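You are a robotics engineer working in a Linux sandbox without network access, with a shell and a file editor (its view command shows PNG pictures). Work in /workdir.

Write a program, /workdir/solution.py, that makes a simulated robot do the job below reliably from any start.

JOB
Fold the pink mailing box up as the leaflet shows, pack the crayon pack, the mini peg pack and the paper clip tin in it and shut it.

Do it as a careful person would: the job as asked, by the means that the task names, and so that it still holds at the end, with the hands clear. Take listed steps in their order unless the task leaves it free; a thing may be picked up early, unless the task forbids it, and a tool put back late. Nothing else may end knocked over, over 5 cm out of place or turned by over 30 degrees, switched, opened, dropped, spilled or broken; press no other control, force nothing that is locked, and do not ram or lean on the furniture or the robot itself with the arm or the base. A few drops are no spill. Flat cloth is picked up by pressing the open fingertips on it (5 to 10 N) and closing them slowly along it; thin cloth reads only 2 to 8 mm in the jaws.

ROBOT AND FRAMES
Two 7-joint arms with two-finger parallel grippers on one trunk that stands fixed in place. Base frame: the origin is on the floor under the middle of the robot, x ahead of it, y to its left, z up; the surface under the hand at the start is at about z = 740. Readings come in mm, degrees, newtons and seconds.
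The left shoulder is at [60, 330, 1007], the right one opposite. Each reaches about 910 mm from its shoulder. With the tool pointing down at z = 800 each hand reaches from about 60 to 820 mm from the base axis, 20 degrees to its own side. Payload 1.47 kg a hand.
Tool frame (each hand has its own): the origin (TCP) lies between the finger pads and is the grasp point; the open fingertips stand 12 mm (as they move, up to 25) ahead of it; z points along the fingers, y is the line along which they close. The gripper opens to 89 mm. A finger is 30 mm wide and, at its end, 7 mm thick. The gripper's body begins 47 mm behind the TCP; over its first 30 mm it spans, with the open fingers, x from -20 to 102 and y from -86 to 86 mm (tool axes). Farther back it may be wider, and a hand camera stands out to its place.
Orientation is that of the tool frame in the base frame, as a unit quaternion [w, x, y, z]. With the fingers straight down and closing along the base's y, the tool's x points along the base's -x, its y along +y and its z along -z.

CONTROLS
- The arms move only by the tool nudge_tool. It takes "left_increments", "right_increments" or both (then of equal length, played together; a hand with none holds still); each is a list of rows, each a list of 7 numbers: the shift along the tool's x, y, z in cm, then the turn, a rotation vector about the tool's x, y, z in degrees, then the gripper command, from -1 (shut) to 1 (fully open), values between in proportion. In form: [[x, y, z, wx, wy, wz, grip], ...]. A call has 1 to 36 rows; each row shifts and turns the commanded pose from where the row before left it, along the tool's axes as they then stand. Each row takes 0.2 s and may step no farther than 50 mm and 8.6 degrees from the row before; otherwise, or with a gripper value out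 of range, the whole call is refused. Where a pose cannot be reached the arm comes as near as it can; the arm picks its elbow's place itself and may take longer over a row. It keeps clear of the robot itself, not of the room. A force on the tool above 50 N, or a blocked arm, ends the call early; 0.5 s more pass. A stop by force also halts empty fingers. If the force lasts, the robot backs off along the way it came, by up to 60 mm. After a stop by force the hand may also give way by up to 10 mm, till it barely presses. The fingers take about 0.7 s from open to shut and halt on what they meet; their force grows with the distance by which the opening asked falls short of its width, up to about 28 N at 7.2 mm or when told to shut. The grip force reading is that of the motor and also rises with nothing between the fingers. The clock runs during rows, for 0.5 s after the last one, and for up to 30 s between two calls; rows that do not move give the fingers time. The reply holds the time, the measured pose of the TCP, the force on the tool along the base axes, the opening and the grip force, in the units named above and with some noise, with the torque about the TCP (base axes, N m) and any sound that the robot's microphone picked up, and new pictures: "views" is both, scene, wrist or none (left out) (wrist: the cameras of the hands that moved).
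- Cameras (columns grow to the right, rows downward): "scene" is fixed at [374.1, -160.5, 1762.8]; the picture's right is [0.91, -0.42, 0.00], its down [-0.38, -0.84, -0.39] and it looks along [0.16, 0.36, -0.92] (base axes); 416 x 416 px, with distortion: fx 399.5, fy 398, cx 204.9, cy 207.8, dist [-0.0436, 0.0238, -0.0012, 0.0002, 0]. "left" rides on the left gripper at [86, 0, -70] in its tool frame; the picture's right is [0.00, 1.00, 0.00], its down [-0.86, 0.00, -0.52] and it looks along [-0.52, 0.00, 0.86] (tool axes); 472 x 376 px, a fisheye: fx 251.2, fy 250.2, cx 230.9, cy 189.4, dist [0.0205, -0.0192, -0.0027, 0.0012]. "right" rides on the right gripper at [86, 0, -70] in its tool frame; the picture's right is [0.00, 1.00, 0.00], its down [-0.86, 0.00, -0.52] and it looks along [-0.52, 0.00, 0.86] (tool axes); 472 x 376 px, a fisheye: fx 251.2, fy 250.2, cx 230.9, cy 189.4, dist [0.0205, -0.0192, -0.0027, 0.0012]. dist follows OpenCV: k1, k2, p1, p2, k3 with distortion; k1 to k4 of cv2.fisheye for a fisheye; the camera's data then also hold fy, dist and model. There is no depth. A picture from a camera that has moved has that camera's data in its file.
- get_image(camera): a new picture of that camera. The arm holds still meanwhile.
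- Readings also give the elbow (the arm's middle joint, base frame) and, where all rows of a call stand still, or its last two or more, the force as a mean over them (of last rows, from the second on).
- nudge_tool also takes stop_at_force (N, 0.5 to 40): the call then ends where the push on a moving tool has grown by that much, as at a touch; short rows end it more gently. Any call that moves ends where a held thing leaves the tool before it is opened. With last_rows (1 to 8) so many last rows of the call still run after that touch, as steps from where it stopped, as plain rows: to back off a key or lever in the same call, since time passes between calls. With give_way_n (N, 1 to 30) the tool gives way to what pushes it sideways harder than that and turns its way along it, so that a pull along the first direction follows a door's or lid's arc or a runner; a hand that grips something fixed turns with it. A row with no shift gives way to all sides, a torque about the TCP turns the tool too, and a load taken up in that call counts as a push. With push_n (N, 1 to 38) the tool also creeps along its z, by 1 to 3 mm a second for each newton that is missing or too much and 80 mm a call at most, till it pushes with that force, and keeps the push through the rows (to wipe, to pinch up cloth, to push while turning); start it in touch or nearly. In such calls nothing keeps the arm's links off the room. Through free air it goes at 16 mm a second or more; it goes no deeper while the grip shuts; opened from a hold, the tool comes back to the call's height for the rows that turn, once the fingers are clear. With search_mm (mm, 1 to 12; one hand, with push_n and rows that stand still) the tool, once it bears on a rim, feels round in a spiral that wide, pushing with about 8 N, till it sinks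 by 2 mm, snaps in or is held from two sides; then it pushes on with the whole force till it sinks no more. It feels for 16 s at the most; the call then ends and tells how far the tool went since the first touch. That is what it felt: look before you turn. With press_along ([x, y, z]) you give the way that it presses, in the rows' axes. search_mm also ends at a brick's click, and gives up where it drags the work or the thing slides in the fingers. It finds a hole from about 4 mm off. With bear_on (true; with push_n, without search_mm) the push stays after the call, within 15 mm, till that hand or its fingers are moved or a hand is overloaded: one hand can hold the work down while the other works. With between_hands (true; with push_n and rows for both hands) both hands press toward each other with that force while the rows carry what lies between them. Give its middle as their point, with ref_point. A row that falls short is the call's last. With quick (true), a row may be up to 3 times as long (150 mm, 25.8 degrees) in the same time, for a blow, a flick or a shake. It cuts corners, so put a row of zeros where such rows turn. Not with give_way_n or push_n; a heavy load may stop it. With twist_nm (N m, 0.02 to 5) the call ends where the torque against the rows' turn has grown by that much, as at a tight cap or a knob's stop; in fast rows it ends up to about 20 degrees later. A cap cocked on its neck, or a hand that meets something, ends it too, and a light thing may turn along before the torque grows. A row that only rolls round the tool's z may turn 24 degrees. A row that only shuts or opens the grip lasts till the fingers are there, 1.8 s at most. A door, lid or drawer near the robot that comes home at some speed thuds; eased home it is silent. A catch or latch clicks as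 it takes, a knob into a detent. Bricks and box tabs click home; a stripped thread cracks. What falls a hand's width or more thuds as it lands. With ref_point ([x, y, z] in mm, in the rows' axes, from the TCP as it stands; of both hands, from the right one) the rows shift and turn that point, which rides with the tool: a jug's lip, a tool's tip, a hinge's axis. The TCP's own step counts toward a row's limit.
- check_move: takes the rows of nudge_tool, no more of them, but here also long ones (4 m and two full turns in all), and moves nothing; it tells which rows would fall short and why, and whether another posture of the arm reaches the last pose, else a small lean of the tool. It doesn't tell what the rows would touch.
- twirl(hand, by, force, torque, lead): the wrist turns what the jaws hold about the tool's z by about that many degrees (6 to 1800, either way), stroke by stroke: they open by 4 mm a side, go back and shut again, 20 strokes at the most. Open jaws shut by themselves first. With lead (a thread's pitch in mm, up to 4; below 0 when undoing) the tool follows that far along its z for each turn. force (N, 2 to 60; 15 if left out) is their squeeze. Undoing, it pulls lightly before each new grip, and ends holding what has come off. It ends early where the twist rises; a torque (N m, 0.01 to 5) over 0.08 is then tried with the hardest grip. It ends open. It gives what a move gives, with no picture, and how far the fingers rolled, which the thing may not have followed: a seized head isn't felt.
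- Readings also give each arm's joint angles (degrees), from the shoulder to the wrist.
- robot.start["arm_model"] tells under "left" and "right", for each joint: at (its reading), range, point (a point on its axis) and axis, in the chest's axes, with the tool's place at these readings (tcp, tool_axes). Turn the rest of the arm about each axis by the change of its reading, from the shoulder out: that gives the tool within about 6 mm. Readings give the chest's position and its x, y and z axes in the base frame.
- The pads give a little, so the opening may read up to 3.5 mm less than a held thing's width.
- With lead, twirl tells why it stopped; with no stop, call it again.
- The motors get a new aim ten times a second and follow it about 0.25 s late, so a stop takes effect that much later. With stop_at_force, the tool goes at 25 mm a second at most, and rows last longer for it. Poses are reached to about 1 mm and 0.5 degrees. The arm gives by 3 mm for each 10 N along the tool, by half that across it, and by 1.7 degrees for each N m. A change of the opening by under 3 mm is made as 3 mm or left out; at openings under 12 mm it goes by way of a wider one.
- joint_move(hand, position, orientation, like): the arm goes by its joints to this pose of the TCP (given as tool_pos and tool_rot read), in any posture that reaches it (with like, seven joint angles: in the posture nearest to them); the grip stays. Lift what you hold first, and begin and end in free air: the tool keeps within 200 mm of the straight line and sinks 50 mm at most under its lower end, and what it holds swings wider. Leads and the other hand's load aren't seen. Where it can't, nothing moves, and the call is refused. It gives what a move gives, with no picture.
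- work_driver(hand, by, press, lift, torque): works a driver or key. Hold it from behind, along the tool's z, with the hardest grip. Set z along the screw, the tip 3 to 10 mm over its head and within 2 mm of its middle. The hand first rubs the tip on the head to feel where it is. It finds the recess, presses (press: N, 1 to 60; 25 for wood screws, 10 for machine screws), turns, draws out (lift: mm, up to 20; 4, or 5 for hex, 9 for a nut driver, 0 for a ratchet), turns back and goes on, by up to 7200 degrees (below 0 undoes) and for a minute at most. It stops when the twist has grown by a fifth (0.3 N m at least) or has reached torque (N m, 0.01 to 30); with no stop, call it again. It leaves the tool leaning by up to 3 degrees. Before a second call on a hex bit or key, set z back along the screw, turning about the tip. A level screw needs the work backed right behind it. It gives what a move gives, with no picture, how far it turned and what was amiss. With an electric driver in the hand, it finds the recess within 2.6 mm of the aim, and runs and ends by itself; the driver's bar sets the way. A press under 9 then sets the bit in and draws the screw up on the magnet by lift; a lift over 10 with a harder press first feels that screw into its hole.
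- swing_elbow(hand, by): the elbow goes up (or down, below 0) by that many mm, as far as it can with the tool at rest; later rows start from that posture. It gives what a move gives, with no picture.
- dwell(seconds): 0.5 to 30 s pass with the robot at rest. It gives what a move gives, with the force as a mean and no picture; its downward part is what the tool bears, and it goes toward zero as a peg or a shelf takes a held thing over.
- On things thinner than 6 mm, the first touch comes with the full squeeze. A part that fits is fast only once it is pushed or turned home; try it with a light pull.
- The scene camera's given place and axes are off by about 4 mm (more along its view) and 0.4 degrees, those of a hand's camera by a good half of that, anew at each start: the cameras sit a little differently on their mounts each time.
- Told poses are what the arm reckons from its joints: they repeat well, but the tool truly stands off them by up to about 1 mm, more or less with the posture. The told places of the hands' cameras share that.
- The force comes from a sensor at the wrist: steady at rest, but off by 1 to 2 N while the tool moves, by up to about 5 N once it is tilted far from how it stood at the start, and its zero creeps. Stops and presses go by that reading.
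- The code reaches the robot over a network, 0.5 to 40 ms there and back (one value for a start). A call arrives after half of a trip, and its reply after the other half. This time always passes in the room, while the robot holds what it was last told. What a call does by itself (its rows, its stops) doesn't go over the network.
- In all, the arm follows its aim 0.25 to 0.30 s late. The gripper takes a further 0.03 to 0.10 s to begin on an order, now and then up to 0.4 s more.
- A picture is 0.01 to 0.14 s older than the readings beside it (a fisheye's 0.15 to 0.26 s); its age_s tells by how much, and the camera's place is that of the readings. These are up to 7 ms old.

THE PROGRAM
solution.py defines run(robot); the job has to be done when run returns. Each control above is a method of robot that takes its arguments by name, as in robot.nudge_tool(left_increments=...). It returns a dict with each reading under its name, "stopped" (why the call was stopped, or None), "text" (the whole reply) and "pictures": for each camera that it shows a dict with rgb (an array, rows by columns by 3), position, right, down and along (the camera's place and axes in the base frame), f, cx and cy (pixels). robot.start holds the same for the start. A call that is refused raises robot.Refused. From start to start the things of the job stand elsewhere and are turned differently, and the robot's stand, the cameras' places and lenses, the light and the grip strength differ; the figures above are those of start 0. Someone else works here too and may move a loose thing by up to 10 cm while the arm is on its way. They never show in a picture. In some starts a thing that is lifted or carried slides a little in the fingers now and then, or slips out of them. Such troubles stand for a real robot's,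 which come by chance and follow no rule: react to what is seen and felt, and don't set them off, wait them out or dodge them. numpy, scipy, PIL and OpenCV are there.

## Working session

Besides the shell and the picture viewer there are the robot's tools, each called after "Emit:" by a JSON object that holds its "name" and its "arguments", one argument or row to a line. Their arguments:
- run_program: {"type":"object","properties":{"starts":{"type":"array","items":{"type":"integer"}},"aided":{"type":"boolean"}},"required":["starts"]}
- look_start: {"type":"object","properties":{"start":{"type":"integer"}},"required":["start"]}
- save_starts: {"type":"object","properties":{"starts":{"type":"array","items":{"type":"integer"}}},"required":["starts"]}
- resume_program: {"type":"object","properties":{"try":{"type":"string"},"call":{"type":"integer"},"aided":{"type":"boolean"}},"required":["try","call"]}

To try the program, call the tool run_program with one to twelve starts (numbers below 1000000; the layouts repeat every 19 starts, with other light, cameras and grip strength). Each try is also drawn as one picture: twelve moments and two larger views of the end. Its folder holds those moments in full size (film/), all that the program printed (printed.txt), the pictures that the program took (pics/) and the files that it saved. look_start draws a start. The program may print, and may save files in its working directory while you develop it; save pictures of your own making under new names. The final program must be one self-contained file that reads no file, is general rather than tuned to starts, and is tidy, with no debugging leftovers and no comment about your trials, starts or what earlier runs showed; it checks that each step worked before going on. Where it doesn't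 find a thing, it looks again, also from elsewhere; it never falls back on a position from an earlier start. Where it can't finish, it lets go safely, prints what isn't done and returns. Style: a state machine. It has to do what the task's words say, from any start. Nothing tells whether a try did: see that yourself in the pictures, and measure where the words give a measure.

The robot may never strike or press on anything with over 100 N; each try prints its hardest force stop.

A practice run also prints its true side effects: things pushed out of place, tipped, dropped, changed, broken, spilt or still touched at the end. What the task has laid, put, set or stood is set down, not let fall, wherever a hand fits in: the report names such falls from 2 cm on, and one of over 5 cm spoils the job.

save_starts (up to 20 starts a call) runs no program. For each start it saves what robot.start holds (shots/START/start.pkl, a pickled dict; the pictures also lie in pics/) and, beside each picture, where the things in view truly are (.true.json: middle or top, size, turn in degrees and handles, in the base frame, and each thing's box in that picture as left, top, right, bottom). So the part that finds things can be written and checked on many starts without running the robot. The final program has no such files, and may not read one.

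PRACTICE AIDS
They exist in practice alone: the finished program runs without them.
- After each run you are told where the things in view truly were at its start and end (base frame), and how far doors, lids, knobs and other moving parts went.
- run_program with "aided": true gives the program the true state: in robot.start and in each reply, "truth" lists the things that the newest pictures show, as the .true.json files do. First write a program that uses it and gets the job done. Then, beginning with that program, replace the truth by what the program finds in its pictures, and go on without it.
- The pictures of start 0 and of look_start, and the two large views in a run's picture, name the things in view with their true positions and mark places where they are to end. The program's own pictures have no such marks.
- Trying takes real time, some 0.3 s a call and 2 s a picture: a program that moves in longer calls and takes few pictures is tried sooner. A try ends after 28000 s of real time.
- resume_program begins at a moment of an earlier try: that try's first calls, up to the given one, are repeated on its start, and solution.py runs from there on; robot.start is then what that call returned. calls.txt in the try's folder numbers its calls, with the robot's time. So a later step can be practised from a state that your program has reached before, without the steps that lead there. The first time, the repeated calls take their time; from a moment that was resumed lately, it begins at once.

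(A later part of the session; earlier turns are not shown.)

```bash
cd /workdir && tail -n 30 runs/105_start154/log.txt; cat mk.py; ls dev dev/old; wc -l src/*
```

```text
273 == raise_back t=591 S+=91 S-=91 FE+=90 FE-=90 BE+=91 BE-=91 W+=92 W-=94 F=45 FW=90 WT=92 IW=87
275      r [-131.6   -6.9   38.3] off 23 F [-0.5 -0.7  0.8] w 0.0 
275         [45, 31, -2, 110, 30, 28, 109] reach 181 
279  m01 err [ 0.2 -0.3 -0.4] moved [ 4.7 -2.4] 0.9 
286  m02 err [ 1.9 -2.  -1.5] moved [-0.2  0.4] 0.5 
289  m03 err [-0.9 -2.2 -1.4] moved [-2.  2.] 1.6 BE+ 88/91 BE- 92/91 F 37/45 
292  m04 err [ 2.5 -2.1 -1.3] moved [0.7 2.2] 1.3 F 40/45 
306  m05 err [-8.2 -1.8 -0.1] moved [14.4 -4.4] 0.0 F 40/45 BW 29/32 
306 TROUBLE raise_back the back wall stands at 29 degrees
306 END raise_back t=657 S+=91 S-=90 FE+=90 FE-=90 BE+=91 BE-=91 W+=92 W-=94 F=45 BW=32 FW=90 WT=92 IW=87
#!/usr/bin/env python3
"""mk.py [final] [KEY=value ...] [resume=run/sNNN] [extra=file]"""
import sys,pickle,py_compile,re
src=''.join(open('/workdir/src/%s.py'%f).read().rstrip('\n')+'\n\n\n' for f in ('a_head','b_model','c_vision','d_arms','e_plan','f_job')).rstrip('\n')+'\n'
if 'final' not in sys.argv:
    o=dict(CHEAT=0,DUMP=1,GAPS=1,VERBOSE=0,JOINTS=0,STOP_AT=None,HALT_ON_TROUBLE=0,RESUME=None); extra=''
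    for a in sys.argv[1:]:
        k,v=a.split('=',1)
        if k=='resume': o['RESUME']=pickle.load(open('/workdir/runs/%s.pkl'%v,'rb'))
        elif k=='extra': extra+=open('/workdir/dev/'+v).read()
        else: o[k]=int(v) if v.isdigit() else v
    o['STATES']=sorted(set(re.findall(r"return '(\w+)'",src))-{'left'}|{'survey','recover'})
    src+=''.join('%s = %s\n'%(k,re.sub(r'np\.float64\(([^)]*)\)',r'\1',repr(v))) for k,v in o.items())+extra+open('/workdir/src/z_debug.py').read()
open('/workdir/solution.py','w').write(src); py_compile.compile('/workdir/solution.py',doraise=True); import runpy; runpy.run_path('/workdir/solution.py'); print('built',len(src.split('\n')))
dev:
cam.py
clear.py
d1.py
e10.py
e11.py
e12.py
e13.py
e14.py
e15.py
e16.py
e17.py
e7.py
e8.py
e9.py
ed.py
fb.py
fold2.py
hp.py
hp2.py
k1.py
kin.py
lay.py
lg.sh
lib0.py
lib1.py
lib2.py
lid.py
lid2.py
lid3.py
lp.sh
ls.sh
mk.sh
mktuck.py
mont.py
mv.py
old
ov.py
peek.py
pm.py
pp.py
pt.py
rs.py
sh.py
shares.py
shares2.py
shares3.py
t.py
td.py
td2.py
td3.py
te.py
te2.py
th.py
tl.py
tv.py
ut.py
util.py
v1.py
v2.py
v3.py
vc.py
ve.py
vm.py
vo.py
vt.py
vt1.py
vt2.py
vt3.py
x1.py
x2.py
x20.py
x3.py
x30.py
x31.py
x4.py
x5.py
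x6.py
x7.py
x8.py
x9.py

dev/old:
e1.py
e2.py
e3.py
e4.py
e5.py
e6.py
final_090.py
final_097.py
final_098.py
fold1.py
src_048
src_067
src_070
src_078
src_080
src_089
src_097
src_098
t1.py
t2.py
  115 src/a_head.py
  200 src/b_model.py
  324 src/c_vision.py
  120 src/d_arms.py
  197 src/e_plan.py
  827 src/f_job.py
  157 src/z_debug.py
 1940 total
```

```bash
cd /workdir && cat src/f_job.py
```

```text
# ------------------------------------------------------------------------------ hands at the box

VIEWS = ((450, 300, 1100), (400, 140, 940), (580, 200, 1100), (330, 400, 1050))
OWN_ROLL = {FRONT_HAND: 0, BACK_HAND: 180}
FLOOR_LOW, FLOOR_HIGH = vec(-58, -76), vec(49, 76)
BOX_SEEN, BOX_GLIMPSED = 0.12, 0.07
THING_SEEN, LABEL_CLEAR = 0.23, 0.36
FLAT = 6.0
SLIDE = 19.0  # how far a carried thing is kept above all else, as it may slide down in the fingers


def nearer_hand(point):
    return 'left' if point[1] > 0 else 'right'


def view_pose(hand, view):
    return vec(*view) * (1, SIDE[hand], 1), downward(90 * SIDE[hand])


class Worker:
    """What is known of the table, and the looks and moves that the steps of the job are made of."""

    def __init__(self, robot):
        self.arms = Arms(robot)
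        self.box = self.missed_at = self.leaflet = self.edge = self.carried = None
        self.angles, self.unsure, self.locked, self.holds = {}, set(), set(), {}
        self.things = [Thing('crayon pack', (92, 44), (80, 30), teal, 4, (0, 180)),
                       Thing('mini peg pack', (62, 40), (53.5, 27), yellow, 51, (90, 270)),
                       Thing('paper clip tin', (48, 48), (41.5, 41.5), purple, -47, range(0, 360, 30))]

    def standing(self, without=None):
        """Points all over what stands on the table."""
        points = [self.leaflet.world(LEAFLET_BOARD)]
        points += [thing.frame.world(thing.top + (thing.floor + thing.raised) * EZ)
                   for thing in self.things if thing is not without]
        if without is not self.box:
            points.append(face_points(self.box, self.angles))
        return np.vstack(points)

    def relief(self, margin, without=None):
        return Relief(self.standing(without), margin)

    def unload(self, hand, by=30):
        """Ends a hold; the arm springs back before the fingers leave the card."""
        if self.holds.pop(hand, None):
            self.arms.move(hand, [(self.arms.aim[hand][0] + by * EZ, None), STILL, STILL], step=10)
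            self.arms.take_pose_as_aim(hand)

    def travel(self, hand, position, rot, width):
        """Takes the empty hand straight up, across above everything, and straight down to a pose."""
        self.unload(hand)
        if self.arms.wound_up(hand):
            self.arms.shift(hand, max(TABLE + 300 - self.arms.aim[hand][0][2], 0) * EZ)
            self.arms.unwind(hand, *view_pose(hand, VIEWS[0]))
        start, relief = self.arms.aim[hand], self.relief(20)
        poses = glide(hand, start, (position, rot))
        top = max([TABLE + 100] + [p[2] + relief.lift(hand_corners(p, r, width)) + 20 for p, r in poses])
        way = [(vec(p[0], p[1], max(p[2], top)), r, width) for p, r in poses]
        pause = [STILL] * max(2, 7 - len(way))
        self.arms.arrive(hand, [way[0][:2]] + way[1:] + pause + [(position, rot)])

    def rest(self, hand):
        position = vec(430, 340 * SIDE[hand], TABLE + 220)
        if length(self.arms.aim[hand][0] - position) > 5:
            self.travel(hand, position, downward(70 * SIDE[hand]), 89)

    def overview(self, view=VIEWS[0]):
        """A picture by each hand from high over its side of the table."""
        for hand in (FRONT_HAND, BACK_HAND):
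            pose = view_pose(hand, view)
            if self.box:
                self.travel(hand, *pose, 89)
            self.arms.unwind(hand, *pose)
            self.arms.arrive(hand, [(None, None, 89)])
        return [self.arms.look(hand) for hand in OTHER]

    def spot(self, pictures, thing, around=(550, 0), span=640):
        """Looks for a thing in these pictures; tells whether it is there.

        A fallen one may hide its label, and so may the glare on a tin; from close by, it is then
        known by its shape or its colour.
        """
        found = [find_label(picture, thing, around, span) for picture in pictures]
        if span < 200 and (thing.fallen or thing.round and found[0][0] < LABEL_CLEAR):
            found.append((find_disc if thing.round else find_patch)(pictures[0], thing, around, span))
        score, frame = max(found, key=lambda each: each[0])
        seen = score > (LABEL_CLEAR if thing.fallen and span > 200 else THING_SEEN)
        if seen:
            thing.frame, thing.floor = frame, CARD * self.over_bottom(frame)
        return seen

    def look_down(self, hand, point):
        """A picture from straight above a point, where neither the box nor a thing's height misleads."""
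        roll = azimuth(point - SHOULDER[hand])
        position, rot = point - 45 * heading(roll) + 115 * EZ, downward(roll, roll + 180, 25)
        self.rest(OTHER[hand])
        self.travel(hand, position + max(self.relief(10).lift(hand_corners(position, rot, 89)) + 15, 0) * EZ, rot, 89)
        return self.arms.look(hand)

    def search(self, thing):
        """Looks down on where a thing was last, and round that; tells whether it is there."""
        for offset in ((0, 0), (150, 0), (0, 150), (0, -150), (-150, 0)):
            point = np.clip(thing.frame.moved(*offset).origin, (330, -450, 0), (780, 450, TABLE))
            if self.spot([self.look_down(nearer_hand(point), point)], thing, point, 170):
                return True
        return False

    def over_bottom(self, frame):
        return bool(self.box and (np.abs(self.box.local(frame.origin)[:2]) < (HALF_DEPTH, HALF_WIDTH)).all())

    def middle_of_edge(self, name):
        (rot, shift), panel = place_panels(self.box, self.angles)[name], PANELS[name]
        return rot @ (panel.hinge + panel.reach * panel.out) + shift

    def expect(self, angles):
        """Notes where these creases should come to rest; the next look finds out where they did."""
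        self.angles.update(angles)
        self.unsure.update(angles)

    def measure(self, pictures, searches=(8, 4, 2), cameras=()):
        """Brings the box's place and its creases up to date.

        Glare can wash its edges out: where it was missed and then found again, fewer of them will do.
        """
        box, angles = self.box, dict(self.angles)
        if self.unsure:
            steady = set(PANELS).difference(*map(family, self.unsure))
            box = fit_box(pictures, box, angles, steady, searches=searches)[0]
        for name in [name for name in PANELS if name in self.unsure]:
            angles[name] = crease_angle(pictures, box, angles, name, 110 if 'ear' in name or 'wing' in name else 92)
        free = sorted(set(angles) - self.locked)
        box, angles, share = fit_box(pictures, box, angles, PANELS, free, cameras, searches)
        found_again = self.missed_at and length(self.box.origin - self.missed_at.origin) < 12
        if share < (BOX_GLIMPSED if found_again else BOX_SEEN):
            self.missed_at = self.box
            raise Trouble('the box is not where it was')
        self.box, self.angles, self.unsure = box, angles, set()

    def locate(self, headings):
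        """Looks over the whole table for the box and for the things that are not yet packed."""
        pictures, missing, found = [], [thing for thing in self.things if not thing.packed], False
        for view in VIEWS:
            pictures += self.overview(view)
            box = None if found else find_box(pictures, self.angles, self.box.angle + np.array(headings))
            if box:
                self.box, found = box, True
                self.measure(pictures, (14, 7, 3))
            missing = [thing for thing in missing if not (self.spot(pictures, thing) or found and self.search(thing))]
            if found and not missing:
                return
        raise Trouble('the box or a thing to pack is not to be seen')

    def inspect(self, hand, x, z=150, searches=(8, 4, 2)):
        """Looks at the box from one of its ends."""
        self.travel(hand, *self.box.pose((x, 0, z), downward(OWN_ROLL[hand])), 89)
        self.measure([self.arms.look(each) for each in OTHER], searches)

    def circle(self, hand):
        """Pictures of the blank by one hand, from three sides."""
        self.rest(OTHER[hand])
        way, pictures = (self.box.world(BLANK_MIDDLE / 2) - SHOULDER[hand]) * (1, 1, 0), []
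        spot = SHOULDER[hand] + way * min(1, 590 / length(way))
        for swerve, height in ((-110, 130), (0, 240), (110, 130)):
            self.travel(hand, vec(*spot[:2], TABLE + height), downward(azimuth(way) + swerve), 89)
            pictures.append(self.arms.look(hand))
        return pictures

    def look_round(self):
        """With both hands free, looks at the folded box from its front and from one side."""
        self.rest(BACK_HAND)
        pictures = []
        for point, roll in (((60, 0, 170), 0), ((20, 70, 170), 90)):
            self.travel(FRONT_HAND, *self.box.pose(point, downward(roll)), 89)
            pictures.append(self.arms.look(FRONT_HAND))
        self.measure(pictures, (12, 6, 3))
        return pictures

    def need(self, name, least):
        if self.angles[name] < least:
            self.unsure.add(name)
            raise Trouble('the %s stands at %.0f degrees' % (name, self.angles[name]))

    def touch_down(self, hand, position, above=7):
        """Lowers the hand gently on to what should lie at this height."""
        self.arms.move(hand, [(position + above * EZ, None)])
        if not self.arms.move(hand, [(position - 8 * EZ, None)], step=3, stop_at_force=3):
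            raise Trouble('the %s hand meets nothing' % hand)

    def hold(self, hand, point, rot, force=30):
        """Bears down on the card with shut fingertips, and keeps doing so."""
        if self.holds.get(hand) != point:
            position, rot = pressing(self.box, point, rot)
            self.rest(OTHER[hand])
            self.travel(hand, position + 25 * EZ, rot, 0)
            self.touch_down(hand, position)
            for share in (0.5, 1):
                self.arms.push(hand, [STILL] * 4, share * force, -EZ, bear_on=True)
            self.holds[hand] = point
            if self.arms.force(hand)[2] < force / 2:
                raise Trouble('the %s hand slips off the card' % hand)

    def scoop(self, fold, top=52, force=10):
        """Presses a finger against a flat panel's edge, lifts it by that, and slips under it.

        The push may shift the card a little, and the hand that holds it goes along.
        """
        arms, hand, reach = self.arms, fold.hand, fold.panel.reach
        position, rot, width = fold.beside(self.box)
        self.travel(hand, position + 25 * EZ, rot, width)
        self.touch_down(hand, position, 5)

        def ray(angle):
            return self.box.axes @ fold.panel.ray(angle)

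        holder = arms.pose(OTHER[hand])[0]
        arms.push(hand, [(arms.aim[hand][0] - EZ, None)] + [STILL] * 6, 7, -ray(0))
        if (position - arms.pose(hand)[0]) @ ray(0) > 18:
            raise Trouble('the finger misses the edge of the %s' % fold.name)
        for first in np.arange(3) * top / 3:
            centre = arms.aim[hand][0] - reach * ray(first)
            arc = [(centre + reach * ray(angle), None) for angle in first + np.arange(1, 7) * top / 18]
            arms.push(hand, arc, force, -ray(first + top / 6))
        arms.arrive(hand, [(arms.aim[hand][0] + 20 * ray(top - 15), None)], step=10)
        self.box = self.box.moved(*(arms.pose(OTHER[hand])[0] - holder)[:2])
        arms.move(hand, [fold.beyond(self.box, 25), fold.beyond(self.box, 6)], step=10, angle=6)

    def bend(self, fold, top, seconds):
        """Folds a panel to `top`, keeps it there for a while and lets it spring back gently."""
        arms, hand, now = self.arms, fold.hand, self.angles.get(fold.name, 0)
        self.expect({fold.name: SPRING * top})
        if now < 20:
            self.scoop(fold)
        else:
            self.travel(hand, *fold.beyond(self.box, max(now - 25, 6)))
        first, back = max(now - 25, 22), max(50, 0.45 * top)
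        arms.move(hand, [fold.bending(self.box, angle) for angle in [first, *steps(first, top, 9)]], step=8)
        arms.wait(seconds)
        way = [fold.bending(self.box, angle) for angle in steps(top, back, 14)]
        arms.move(hand, way + [fold.bending(self.box, back, -12)], step=14)

    def bend_ear(self, end, sign, top):
        """Sweeps an ear in round its upright crease with the shut fingers."""
        hand = FRONT_HAND if end > 0 else BACK_HAND
        rot = downward(OWN_ROLL[hand], azimuth((end, sign)), 24)
        corners = np.array(list(product((-15, 15), (-6.2, 6.2), (0,)))) @ rot.T

        def pose(angle):
            ray, ahead = (vec(end * cos(a), -sign * sin(a), 0) for a in (angle, angle + 90))
            crease = vec(end * EAR_HINGE, sign * (HALF_WIDTH + 3), np.interp(angle, (20, 70), (13, 22)))
            point = crease + np.interp(angle, (0, 90), (40, 38)) * ray - (CARD / 2 + (corners @ ahead).max()) * ahead
            return self.box.pose(point, rot, SHUT_TIP)

        first = self.angles.get(ear(end, sign), 0) - 25
        self.expect({ear(end, sign): SPRING * top})
        self.travel(hand, *pose(first), 0)
        self.arms.move(hand, [pose(angle) for angle in steps(first, top, 8)], step=10)
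        self.arms.wait(5)
        self.arms.move(hand, [pose(angle) for angle in steps(top, 60, 12)], step=12)

    def close_look(self, hand, thing):
        """Finds a thing near where it is thought to be; gives how far off it was."""
        before = thing.frame
        picture = self.look_down(hand, before.origin) if thing.fallen else self.arms.look(hand)
        if not self.spot([picture], thing, before.origin, 170):
            raise Trouble('the %s is not where it was' % thing.name)
        turned = 0 if thing.round else wrap(thing.frame.angle - before.angle, 180)
        thing.frame = Frame(*thing.frame.origin[:2], before.angle + turned)
        return length(thing.frame.origin - before.origin) + abs(turned)

    def parking(self, thing, hand, blanks=()):
        return plan_parking(thing, hand, self.standing(thing), [face_points(frame, {}) for frame in blanks], self.edge)

    def berth(self, thing, angle=0.0):
        return Frame(*self.box.world((-3, thing.berth, 0))[:2], self.box.angle + angle)

    def lies_still(self, hand, thing, position, rot, width):
        """Brings the hand over a thing and tells whether that is still where it was thought to be."""
        self.rest(OTHER[hand])
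        self.travel(hand, position + 75 * EZ, rot, width)
        return thing.fallen or self.close_look(hand, thing) < 12

    def way_out(self, thing, hand):
        """The pull that takes a thing toward a better place, or topples it if it stands or leans."""
        inside, flat = self.over_bottom(thing.frame), thing.raised < FLAT
        if thing.wedged or flat and not inside and plan_grasp(thing, thing.frame, self.relief(5, thing)):
            return np.zeros(3)
        pull = (self.berth(thing) if inside else self.parking(thing, hand)).origin - thing.frame.origin
        if thing.raised > THING_HEIGHT + 2 and not thing.round:
            across = thing.frame.axes[:, 1]
< truncated lines 290-529 >
...      for sign in (1, -1):
            outside, upright, off = (self.box.pose((0, sign * y, 36), downward(0), SHUT_TIP) for y in (128, 98, 110))
            self.travel(hand, *outside, 0)
            arms.move(hand, [upright, STILL, off], step=6)
            self.angles[side(sign)] = 79
        self.inspect(hand, 130)
        fold, wall = Fold(hand, 'inner wall', 0, 90), PANELS['front wall']
        self.expect({'front wall': 46})
        self.scoop(fold, 58, 13)

        def lifting(front, inner):
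            ray = wall.ray(front + inner)
            edge = wall.hinge + 60 * wall.ray(front) + 50.5 * ray + CARD / 2 * wall.ray(front + inner - 90)
            return fold.at(self.box, edge + 16 * (fold.slanted[:, 2] if front + inner < 66 else -ray))

        way = [lifting(0, 30), lifting(8, 38), lifting(16, 45)] + [lifting(a, 50) for a in steps(16, 88, 9)]
        arms.move(hand, way, step=8)
        arms.wait(3)
        away = [fold.at(self.box, vec(135, 0, z)) for z in (100, 125)]
        arms.move(hand, [lifting(angle, 50) for angle in (70, 55, 40)] + away, step=12)
        self.angles.update({'wall top': 3, 'inner wall': 20})
        self.inspect(hand, 150, 190)
        self.need('front wall', 30)
        return 'roll_front'

    def press_back_ears(self):
        """Draws both sides upright by their back ears; that lowers the front ears out of the way."""
        stages = [(-65, 85, 89), *np.linspace((-65, 66, 89), (-60, 41, 62), 10)]
        rot = downward(180, 180, 10)
        poses = [(*self.box.pose((x, 0, z), rot, (0, 0, tip(width))), width) for x, z, width in stages]
        self.unload(BACK_HAND)
        self.arms.move(BACK_HAND, [self.box.pose((-40, 0, 85), downward(180, 180, 25), SHUT_TIP), *poses[:2]])
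        self.arms.move(BACK_HAND, poses[2:] + [STILL] * 2)

    def roll_front(self):
        """Rolls the inner wall over the ears and pinches the double wall."""
        arms, hand, wall = self.arms, FRONT_HAND, PANELS['front wall']

        def straddling(point, lean, width):
            rot = downward(90, 0, lean)
            return *self.box.pose((point[0], 28, point[2]), rot, fingertip(rot, width, -EX)), width

        def rolling(angle, off=0):
            """A fingertip gives way to a push on its back, so the hand leans to take the card on its pad."""
            hinge = vec(np.interp(angle, (120, 200), (65, 62)), 0, np.interp(angle, (120, 200), (62, 59)))
            point = hinge + np.interp(angle, (120, 200), (41, 38)) * wall.ray(angle) + CARD / 2 * wall.ray(angle - 90)
            lean, outer = np.interp(angle, (130, 190, 240), (50, 22, 0)), np.interp(angle, (180, 200), (76, 70.5))
            return straddling(point + off * EX, lean, max(13, (outer - point[0]) / cos(lean)))

        if BACK_HAND not in self.holds:
            self.hold_from_behind()
        if self.angles['inner wall'] < 45:
            way = [straddling(wall.hinge + 97 * wall.ray(angle), 50, 50) for angle in range(38, 91, 13)]
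            way += [rolling(angle) for angle in (125, 135, 145)]
        else:
            way = [rolling(155, 55)]
        self.travel(hand, *way[0])
        arms.move(hand, way + [rolling(angle) for angle in range(155, 186, 10)], step=8)
        self.press_back_ears()
        for angle in range(200, 271, 10):
            arms.move(hand, [rolling(angle)] * 2, step=4)
            for _ in range(6):
                if arms.force(hand)[2] > 22:
                    arms.wait(1)
        if arms.width(hand) > 24:
            raise Trouble('the inner wall does not go down')
        arms.move(hand, [self.box.pose((EAR_HINGE, 28, 20), downward(90, 90, 20), SHUT_TIP)], angle=5)
        arms.grip(hand, 8)
        return 'lock_front'

    def lock_front(self):
        """Presses on the top of the pinched wall till its tabs click into the bottom, and then home.

        The pinching fingers help by sliding down. A hard press is aimed a little inward, since the
        leaning hand would else tip the box.
        """
        arms, hand, heard = self.arms, BACK_HAND, ''
        top, rot = self.box.pose((63, -42, 58), downward(180, -150, 22), SHUT_TIP)
        inward = self.box.axes @ downward(180, -150, -19)[:, 2]
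        arms.shift(hand, 45 * EZ, step=10)
        arms.arrive(hand, [(*self.box.pose((-40, -20, 85), downward(180, 180, 25), SHUT_TIP), 0)])
        for direction, forces in ((-EZ, (12, 20, 28)), (inward, (24, 36, 36, 36))):
            arms.arrive(hand, [(top + 28 * EZ, rot)], step=20)
            self.touch_down(hand, top, 12)
            for force in forces:
                if 'click' not in heard:
                    arms.push(hand, [STILL] * 5, force, direction, bear_on=True)
                    heard += arms.reply['text']
                if 'click' not in heard:
                    arms.move(FRONT_HAND, [(arms.aim[FRONT_HAND][0] - 3.5 * EZ, None), STILL, STILL], step=2)
                    heard += arms.reply['text']
        arms.grip(FRONT_HAND, 18)
        for force in (16, 30):
            arms.push(hand, [STILL] * 5, force, inward, bear_on=True)
        arms.move(hand, [(top + 40 * EZ, rot)], step=10)
        arms.arrive(hand, [(self.box.world((-50, -40, 135)), rot)])
        arms.grip(FRONT_HAND, 40)
        self.angles.update(LOCKED)
        self.expect({'front wall': 90})
        self.look_round()
        self.need('front wall', 75)
        self.angles.update(LOCKED)
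        self.locked = set(LOCKED)
        return 'fold_wings'

    def fold_wings(self):
        """Folds the lid's wings a little past upright, so that they clear the sides, and its flap."""
        self.hold(FRONT_HAND, (-145, 0, CARD), downward(0, 0, 18))
        self.inspect(BACK_HAND, -250, 110)
        for sign, top in product((1, -1), (161, 168)):
            if self.angles.get(wing(sign), 0) < 90:
                self.bend(Fold(BACK_HAND, wing(sign), -203, 180), top, 6)
                self.inspect(BACK_HAND, -250, 110)
        if self.angles.get('flap', 0) < 35:
            self.bend(Fold(BACK_HAND, 'flap', 0, 90), 92, 0.5)
            self.inspect(BACK_HAND, -210)
        for name, least in (('flap', 30), (wing(1), 87), (wing(-1), 87)):
            self.need(name, least)
        return 'raise_back'

    def hold_front_wall(self, force, swerve=0):
        """Bears on the front wall's top; swerved, the fingertips lie across it and cannot slip off."""
        self.hold(FRONT_HAND, (54, 0, RIM - 1.5), downward(90 + swerve, swerve, 55), force)
        self.measure([self.arms.look(hand) for hand in OTHER])

    def raise_back(self):
        """Lifts the lid by its flap till the back wall stands, so that its crease stays open."""
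        arms, hand, wall = self.arms, BACK_HAND, PANELS['back wall']
        self.look_round()
        self.hold_front_wall(28, 30)
        self.unsure.update(ear(-1, sign) for sign in (1, -1))
        self.inspect(hand, -130)
        for sign in (1, -1):
            if self.angles[ear(-1, sign)] < 87:
                self.bend_ear(-1, sign, 148)
        self.inspect(hand, -290)

        def pose(angle):
            rot = downward(90, 0, np.interp(angle, (0, 88), (-30, 42)))
            return self.box.pose(wall.hinge + (WALL + LID) * wall.ray(angle), rot, (0, 0, 47))

        position, rot = pose(0)
        edge = self.middle_of_edge('flap') - tip(32) * rot[:, 2]
        self.travel(hand, edge - 15 * rot[:, 2], rot, 32)
        arms.move(hand, [(edge + 6 * rot[:, 2], rot), (position, rot)], step=8)
        if not 1 < arms.grip(hand, 0) < 7:
            raise Trouble('the flap is not between the fingers')
        self.expect({'back wall': 45})
        arms.move(hand, [pose(angle) for angle in steps(0, 88, 8)], step=20)
        arms.wait(2)
        arms.move(hand, [pose(angle) for angle in steps(88, 50, 10)], step=20)
        arms.grip(hand, 40)
        arms.shift(hand, -50 * arms.aim[hand][1][:, 2])
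        self.look_round()
        self.need('back wall', 30)
        return 'pack'

    def pack(self):
        """Sets the things side by side in the box; the widest grip, on the crayon pack, comes first."""
        thing = next((thing for thing in self.things if not thing.packed), None)
        if thing is None:
            return 'lower_lid'
        if thing.fallen:
            self.unsure.add('back wall')
            self.look_round()
            self.close_look(nearer_hand(thing.frame.origin), thing)
        spots = self.box.local(thing.frame.world(thing.top))[:, :2]
        if (spots > FLOOR_LOW).all() and (spots < FLOOR_HIGH).all() and thing.raised < THING_HEIGHT + 2:
            thing.packed = True
        elif thing.wedged:
            self.put_aside(thing)
        else:
            grasp = self.pick_up(thing)
            if grasp:
                berth = self.berth(thing, (90 if thing.round else thing.rolls[0]) - grasp.roll)
                self.carry(grasp, berth, RIM + SLIDE)
                self.set_down(grasp, berth, CARD)
        return 'pack'

    def over_lid(self, gape):
        """The pose in which the back hand's finger on the lid leaves this gape.

        It lies straight over or under the present one, since the box would follow a sideways move.
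        """
        position, rot, width = self.arms.aim[BACK_HAND]
        x, _, z = self.box.local(position + rot @ vec(0, width / 2, tip(width))) - LID_HINGE
        return position + ((CARD / 2 + x * sin(gape)) / cos(gape) - z) * EZ, rot

    def lower_lid(self):
        """Stands the back wall up and brings the lid down till it gapes a little."""
        arms, wall, slanted = self.arms, PANELS['back wall'], downward(90, 180, 40)
        self.look_round()
        if self.angles['back wall'] < 22:
            return 'raise_back'
        self.hold_front_wall(18)

        def pushing(point, width):
            return *self.box.pose(point, slanted, (0, width / 2 + 6.2, tip(width))), width

        def raising(angle):
            edge = wall.hinge + (WALL + LID) * wall.ray(angle) + CARD / 2 * wall.ray(angle - 90)
            return pushing(edge + 20 * (slanted[:, 2] if angle < 50 else -wall.ray(angle)), 0)

        def lowering(angle, radius, width):
            return pushing(LID_HINGE + radius * wall.ray(90 + angle) + CARD / 2 * wall.ray(angle), width)

        first = min(self.angles['back wall'], 50) - 15
        self.travel(BACK_HAND, *pushing(wall.hinge + 200 * wall.ray(first), 0))
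        arms.move(BACK_HAND, [raising(angle) for angle in [first, *steps(first, 90, 10)]], step=20)
        stages = (8, 95, 0), (16, 85, 0), (22, 75, 20), (28, 70, 45), (33, 66, 70)
        arms.move(BACK_HAND, [lowering(*stage) for stage in stages] + [STILL] * 2, step=10)
        way = [lowering(angle, radius, 70) for angle, radius in ((40, 66), (46, 64), (52, 62), (58, 60))]
        if arms.move(BACK_HAND, way, step=4, stop_at_force=7):
            raise Trouble('the wings do not go into the box')
        self.angles.update({'back wall': 90, 'lid': 58})
        return 'tuck_flap'

    def tuck_flap(self):
        """Bends the flap in over the front wall while the other hand lowers the lid."""
        arms, gape = self.arms, 26
        crease = LID_HINGE + LID * vec(cos(gape), 0, sin(gape))

        def tucking(angle, off=0):
            edge = crease + FLAP * vec(cos(angle), 0, -sin(angle)) + CARD / 2 * vec(sin(angle), 0, cos(angle))
            return self.box.pose((edge[0] + off, 0, max(59, edge[2] - 9)), downward(0), (-15, 0, tip(40)))

        self.unload(FRONT_HAND, 24)
        arms.shift(FRONT_HAND, self.box.axes @ vec(70, 0, 10))
        arms.move(BACK_HAND, [self.over_lid(30), self.over_lid(gape)], step=6)
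        self.inspect(FRONT_HAND, 135, searches=(12, 6, 3))
        arms.move(FRONT_HAND, [(*tucking(10, 40), 40)])
        for depth in (53, 49, 45):
            arms.move(BACK_HAND, [self.over_lid(gape)], step=3)
            tucked = np.degrees(np.arccos((depth - CARD / 2 - crease[0]) / FLAP))
            if depth == 53:
                arms.move(FRONT_HAND, [tucking(10, 12), tucking(10)], step=20)
                arms.move(FRONT_HAND, [tucking(angle) for angle in steps(10, tucked - 8, 8)], step=5)
            arms.move(FRONT_HAND, [tucking(tucked), STILL], step=5)
            arms.move(BACK_HAND, [self.over_lid(angle) for angle in (22, 18, 14)] + [STILL], step=3)
            if arms.force(BACK_HAND)[2] < 9:
                arms.shift(FRONT_HAND, self.box.axes @ vec(4, 0, 0), step=2)
                arms.move(BACK_HAND, [self.over_lid(9), STILL], step=3)
                arms.shift(FRONT_HAND, self.box.axes @ vec(36, 0, 3), step=10)
                return 'press_lid'
        raise Trouble('the flap does not go in behind the front wall')

    def press_lid(self):
        arms = self.arms
        arms.move(BACK_HAND, [self.over_lid(3)], step=3)
        arms.shift(BACK_HAND, -4 * EZ, step=2, stop_at_force=15)
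        arms.wait(8)
        arms.shift(BACK_HAND, self.box.axes @ vec(-2, 0, 12), step=2)
        arms.shift(BACK_HAND, self.box.axes @ vec(-20, 0, 70), step=10)
        self.angles.update(dict.fromkeys(family('back wall') + [ear(-1, 1), ear(-1, -1)], 90))
        from_front, from_side = self.look_round()
        above_rim = self.box.world(grid(np.arange(-55, 51, 5), [-78], RIM + 13))
        if (from_side.read(from_side.colour(pink), above_rim) > 0.15).mean() > 0.15:
            raise Trouble('the lid stays ajar')
        if find_label(from_front, self.things[0], self.box.origin, 90)[0] > THING_SEEN:
            raise Trouble('the lid has sprung open')
        return 'finish'

    def finish(self):
        for hand in OTHER:
            self.rest(hand)
        print('The box is folded, packed and shut.')

    def recover(self):
        """Frees the hands, looks where everything is now, and goes back to the step that failed."""
        self.let_go()
        if self.task in SPRUNG:
            self.angles.update(SPRUNG[self.task])
            self.unsure = set(SPRUNG[self.task]) - {'wall top', 'inner wall'}
        doubtful = set(self.unsure)
        if self.task == 'survey':
            self.box = None
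        else:
            self.locate(range(-180, 180, 3) if self.task in ('fold_first_side', 'drag_blank') else range(-45, 46, 3))
        self.unsure = doubtful
        return self.task


def run(robot):
    job, state, failures = Job(robot), 'survey', Counter()
    for _ in range(MOST_STATES):
        job.task = state if state in TASKS else job.task
        try:
            state = getattr(job, state)()
        except (Trouble, robot.Refused) as trouble:
            print('Could not %s: %s.' % (TASKS[job.task], trouble))
            state, stage = 'recover', (job.task, sum(thing.packed for thing in job.things))
            failures[stage] += 1
            if failures[stage] == TRIES:
                break
        if state is None:
            return
    with suppress(Trouble, robot.Refused):
        job.let_go()
    print('Not done: %s.' % ', '.join(list(TASKS.values())[list(TASKS).index(job.task):]))
```

```bash
cd /workdir && sed -n 288,532p src/f_job.py; cat dev/x31.py
```

```text
        if thing.raised > THING_HEIGHT + 2 and not thing.round:
            across = thing.frame.axes[:, 1]
            pull = np.copysign(35, across @ pull) * across
        return pull * min(length(pull) + 3, 110 if flat else 35) / (length(pull) + 0.1)

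    def slide(self, thing):
        """With the fingertips on its top, slides a thing that cannot be gripped to a free spot.

        The touch tells whether it lies flat; one that stands or leans is pulled over.
        """
        arms, before = self.arms, thing.frame.origin
        hand, (position, rot) = plan_pull(thing, self.relief(5, thing))
        if not self.lies_still(hand, thing, position, rot, 60):
            return
        position = position + thing.frame.origin - before
        arms.arrive(hand, [(position + 75 * EZ, rot, 0), STILL, STILL])
        self.touch_down(hand, position, 75 if thing.fallen else 7)
        if thing.fallen:
            thing.raised = max(arms.pose(hand)[0][2] - position[2], 0)
            thing.wedged = thing.tugged and thing.raised > FLAT
            thing.tugged = not thing.wedged
        pull = self.way_out(thing, hand)
        arms.push(hand, [STILL] * 4 + [(arms.aim[hand][0] + pull, None)], 7, -EZ, step=4)
        arms.arrive(hand, [(arms.aim[hand][0] + 75 * EZ, None), (None, None, 60), STILL], step=20)
        thing.frame = thing.frame.moved(*pull[:2])
        self.close_look(hand, thing)

    def pick_up(self, thing):
        """Grips a thing and gives the grasp; None if it had to be slid first, or has moved."""
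        grasp = None
        if thing.raised < FLAT or thing.wedged:
            grasp = plan_grasp(thing, thing.frame, self.relief(5, thing))
        if not grasp:
            self.slide(thing)
            return None
        if not self.lies_still(grasp.hand, thing, *grasp.pose(thing.frame, thing.floor), grasp.opening):
            return None
        position, rot = grasp.pose(thing.frame, thing.floor)
        self.arms.arrive(grasp.hand, [(position + 60 * EZ, rot)])
        self.carried = grasp
        if self.arms.move(grasp.hand, [(position, rot)], step=5, stop_at_force=5):
            raise Trouble('the fingers land on the %s' % thing.name)
        self.arms.grip(grasp.hand, grasp.width - 10)
        if not self.holding():
            raise Trouble('the %s is not in the fingers' % thing.name)
        return grasp

    def holding(self):
        return abs(self.arms.width(self.carried.hand) - self.carried.width + 1) < 4

    def carry(self, grasp, goal, height):
        """Carries the thing to `height` over `goal`, on a way that keeps it low, over the table and off the lid."""
        hand, thing, relief = grasp.hand, grasp.thing, self.relief(10, grasp.thing)
        start, end = grasp.pose(thing.frame, 12), grasp.pose(goal, 12)
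        bottom = (thing.frame.world(thing.top - (THING_HEIGHT - 12) * EZ) - start[0]) @ start[1]
        load = np.vstack([hand_corners(np.zeros(3), np.eye(3), grasp.width), bottom])
        options = []
        for xs, y in product(((), (0,), (-130,), (-250, 0), (-330, 0)), (170, -170)):
            poses = glide(hand, start, end, [self.box.world((x, y, start[0][2] - TABLE)) for x in xs], 15)
            places = np.array([position for position, _ in poses])
            lifts = maximum_filter1d([max(relief.lift(load @ rot.T + p) + SLIDE, 0) for p, rot in poses], 3)
            way = [(position + lift * EZ, rot) for (position, rot), lift in zip(poses, lifts)]
            over_lid = (np.abs(self.box.local(places)[:, :2] - (-170, 0)) < 125).all(1)
            astray = sum(min(ease(hand, *pose), self.edge.local(pose[0])[0] - 50) < -5 for pose in way)
            cost = np.mean(lifts + 20 + 150 * over_lid) * length(np.diff(places, axis=0)).sum() + 1e4 * astray
            options.append((cost, way))
        way = min(options, key=lambda option: option[0])[1]
        self.arms.arrive(hand, way + [grasp.pose(goal, height)], step=20, carrying=True)
        if not self.holding():
            raise Trouble('the %s has slipped out' % thing.name)

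    def set_down(self, grasp, goal, floor):
        """Lowers the thing on to `goal` till it lies there, however it sits in the fingers, and lets go."""
        arms, hand, thing = self.arms, grasp.hand, grasp.thing
        position, rot = grasp.pose(goal, floor)
        arms.arrive(hand, [(position + 22 * EZ, rot)], step=20, carrying=True)
        arms.move(hand, [(position - (grasp.spot[2] + 6) * EZ, rot)], step=3, stop_at_force=10 if thing.wedged else 3,
                  carrying=True)
        arms.grip(hand, grasp.width + 12)
        thing.frame, thing.floor, thing.tugged, thing.wedged = goal, floor, False, False
        arms.arrive(hand, [(position + 80 * EZ, rot)], step=20)
        self.close_look(hand, thing)
        self.carried = None

    def put_aside(self, thing, frames=()):
        """Moves a thing to a spot within easy reach that these frames of the blank leave free."""
        grasp = self.pick_up(thing)
        if grasp:
            goal = self.parking(thing, grasp.hand, frames)
            self.carry(grasp, goal, 25)
            self.set_down(grasp, goal, 0)

    def let_go(self):
        """Sets down what is carried, frees both hands and takes them up."""
        if self.carried:
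            hand, thing = self.carried.hand, self.carried.thing
            if self.holding():
                self.arms.shift(hand, (TABLE + 20 - self.arms.aim[hand][0][2]) * EZ, step=4, stop_at_force=3)
                self.arms.grip(hand, self.carried.width + 12)
            thing.frame = Frame(*self.arms.pose(hand)[0][:2], thing.frame.angle)
            thing.fallen, thing.raised, thing.tugged, thing.wedged = True, RIM - THING_HEIGHT, False, False
            self.carried = None
        for hand in sorted(OTHER, key=lambda each: each in self.holds):
            if hand not in self.holds and 1.5 < self.arms.width(hand) < 25:
                self.arms.grip(hand, 36)
            self.arms.shift(hand, max(TABLE + 110 - self.arms.aim[hand][0][2], 0) * EZ, step=10)
        self.holds.clear()


# -------------------------------------------------------------------------------- state machine

# The states that can be begun anew after a failure, in their order.
TASKS = {'survey': 'find the blank and the things', 'fold_first_side': 'fold the first side up',
         'drag_blank': 'bring the blank within reach',
         'fold_sides': 'fold the second side up', 'fold_front_ears': 'fold the front ears in',
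         'fold_back_ears': 'fold the back ears in', 'raise_front': 'raise the front wall',
         'roll_front': 'roll the front wall over and lock it', 'fold_wings': 'fold the wings and the flap',
         'raise_back': 'raise the back wall', 'pack': 'pack the things', 'lower_lid': 'shut the lid',
         'finish': 'take the hands away'}
TRIES, MOST_STATES = 6, 80
LOCKED = {side(1): 89, side(-1): 89, ear(1, 1): 90, ear(1, -1): 90, 'front wall': 90, 'wall top': 90, 'inner wall': 90}
# About where the creases spring back to when one of these tasks is broken off.
SPRUNG = {'roll_front': {'front wall': 52, 'wall top': 25, 'inner wall': 65},
          'pack': {'back wall': 33},
          'lower_lid': {'back wall': 60, 'lid': 45, 'flap': 52}}


class Job(Worker):
    """Each state is a method: it does one step, checks it, and names the state that follows."""

    task = 'survey'

    def survey(self):
        pictures = self.overview(VIEWS[0])
        for view in VIEWS[1:]:
            pictures += self.overview(view)
            high = [picture for picture in pictures if picture.eye[2] > 1100]
            (leaflet, seen), (edge, sharp), box = find_leaflet(high), find_table_edge(high), find_box(pictures, {})
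            if box and seen > 0.05 and sharp > 0.2 and all(self.spot(pictures, thing) for thing in self.things):
                self.box, self.leaflet, self.edge = box, leaflet, edge
                self.measure(pictures, searches=(14, 7, 3))
                return 'calibrate'
        raise Trouble('the blank, the leaflet or a thing to pack is not to be seen')

    def calibrate(self):
        """Learns how the cameras sit on the hands, from views of the blank with the wrists turned."""
        pictures = self.circle(FRONT_HAND) + self.circle(BACK_HAND)
        self.measure(pictures, (12, 6, 3, 2), list(self.arms.cameras.values()))
        return 'fold_first_side'

    def work_place(self):
        """Where the box is folded: with room for the fingers toward the table's edge and the leaflet."""
        nearest = max(self.edge.world((0, y, 0))[0] for y in (-250, 250)) + 160
        farthest = self.leaflet.world(LEAFLET_FOOTPRINT)[:, 0].min() - 185
        return Frame(max(min(460, farthest), nearest), -40, WORK_ANGLE)

    def fold_first_side(self):
        if max(self.angles.get(side(sign), 0) for sign in (1, -1)) > 65:
            return 'drag_blank'
        fold, (point, rot) = plan_first_side(self.box, self.relief(10, self.box), self.edge)
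        holder = OTHER[fold.hand]
        self.rest(fold.hand)
        self.travel(holder, *pressing(self.box, vec(*point) + 110 * EZ, rot), 89)
        self.measure([self.arms.look(hand) for hand in OTHER], searches=(12, 6, 3))
        self.hold(holder, point, rot)
        view = fold.hinge + 70 * fold.panel.out + 140 * EZ, downward(lean_and_roll(fold.steep)[1])
        self.travel(fold.hand, *self.box.pose(*view), 89)
        self.measure([self.arms.look(hand) for hand in OTHER])
        self.bend(fold, SIDE_BEND, 6)
        self.measure(self.circle(holder), (12, 6, 3))
        self.need(fold.name, 65)
        return 'drag_blank'

    def drag_blank(self):
        arms, goal = self.arms, self.work_place()
        sign = max((1, -1), key=lambda s: self.angles.get(side(s), 0))
        there = length(self.box.origin - goal.origin) < 12 and abs(wrap(self.box.angle - goal.angle)) < 5
        hand, roll, frames, count = plan_drag(self.box, goal, sign, self.leaflet, self.things, self.edge)
        for thing in self.things:
            gaps = [blank_distance(frame.local(thing.frame.world(thing.top))).min() for frame in frames]
            if gaps[-1] < 22 or (not there and min(gaps) < min(10, gaps[0] - 1)):
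                self.put_aside(thing, frames)
                return 'drag_blank'
        if there:
            return 'fold_sides'

        def pinch(frame, y=HALF_WIDTH, z=PINCH_HEIGHT):
            return frame.pose((0, sign * y, z), downward(roll), SHUT_TIP)

        self.rest(OTHER[hand])
        self.travel(hand, *pinch(self.box, 30, 130), 89)
        self.measure([arms.look(each) for each in OTHER])
        if self.angles[side(sign)] < 55:
            return 'fold_first_side'
        self.travel(hand, *pinch(self.box, HALF_WIDTH + 8), 50)
        arms.move(hand, [(*pinch(self.box), 0)])
        if not 1 < arms.grip(hand, 0) < 7:
            self.unsure.add(side(sign))
            raise Trouble('the side is not between the fingers')
        arms.arrive(hand, [pinch(frame) for frame in frames[1:count]], step=18, angle=5)
        arms.grip(hand, 44)
        self.box = frames[count - 1]
        self.locate(range(-30, 31, 3))
        return 'drag_blank'

    def fold_sides(self):
        for sign in (1, -1):
            if self.angles.get(side(sign), 0) < 72:
                self.hold(BACK_HAND, (-35, -25 * sign, CARD), downward(180, 180, 18))
                self.inspect(FRONT_HAND, 130)
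                self.bend(Fold(FRONT_HAND, side(sign), 30, 0), SIDE_BEND, 6)
                self.inspect(FRONT_HAND, 130)
                self.need(side(sign), 70)
        return 'fold_front_ears'

    def fold_ears(self, end):
        hand = FRONT_HAND if end > 0 else BACK_HAND
        self.hold(OTHER[hand], (-34 * end, 0, CARD), downward(OWN_ROLL[OTHER[hand]], 90 + 90 * end, 20))
        self.inspect(hand, 130 * end)
        for sign in (1, -1):
            if self.angles.get(ear(end, sign), 0) < 72:
                self.bend_ear(end, sign, EAR_BEND[end])
                self.inspect(hand, 130 * end)
                self.need(ear(end, sign), 70)

    def fold_front_ears(self):
        self.fold_ears(1)
        return 'fold_back_ears'

    def fold_back_ears(self):
        self.fold_ears(-1)
        return 'raise_front'

    def hold_from_behind(self):
        self.hold(BACK_HAND, (-34, 0, CARD), downward(180, 180, 25))
        self.inspect(FRONT_HAND, 130)

    def raise_front(self):
        """Stands the sides upright, then lifts the front wall by the inner wall's edge."""
        arms, hand = self.arms, FRONT_HAND
        self.hold_from_behind()
        for sign in (1, -1):
            outside, upright, off = (self.box.pose((0, sign * y, 36), downward(0), SHUT_TIP) for y in (128, 98, 110))
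            self.travel(hand, *outside, 0)
            arms.move(hand, [upright, STILL, off], step=6)
_hfw = Job.hold_front_wall
def hfw(s, force, swerve=0):
    _hfw(s, FORCE if swerve and FORCE else force, swerve)
    print('hold', s.box.local(s.arms.pose(FRONT_HAND)[0]), s.arms.force(FRONT_HAND))
Job.hold_front_wall = hfw
_wait = Arms.wait
def wait(s, t):
    _wait(s, t)
    if t == 2 and Dev.state == 'raise_back':
        print('top', Dev.job.box.local(s.pose(FRONT_HAND)[0]), s.force(FRONT_HAND), 'left', s.force(BACK_HAND), Dev.truth['pink mailing box']['centre'], tangles())
Arms.wait = wait
```

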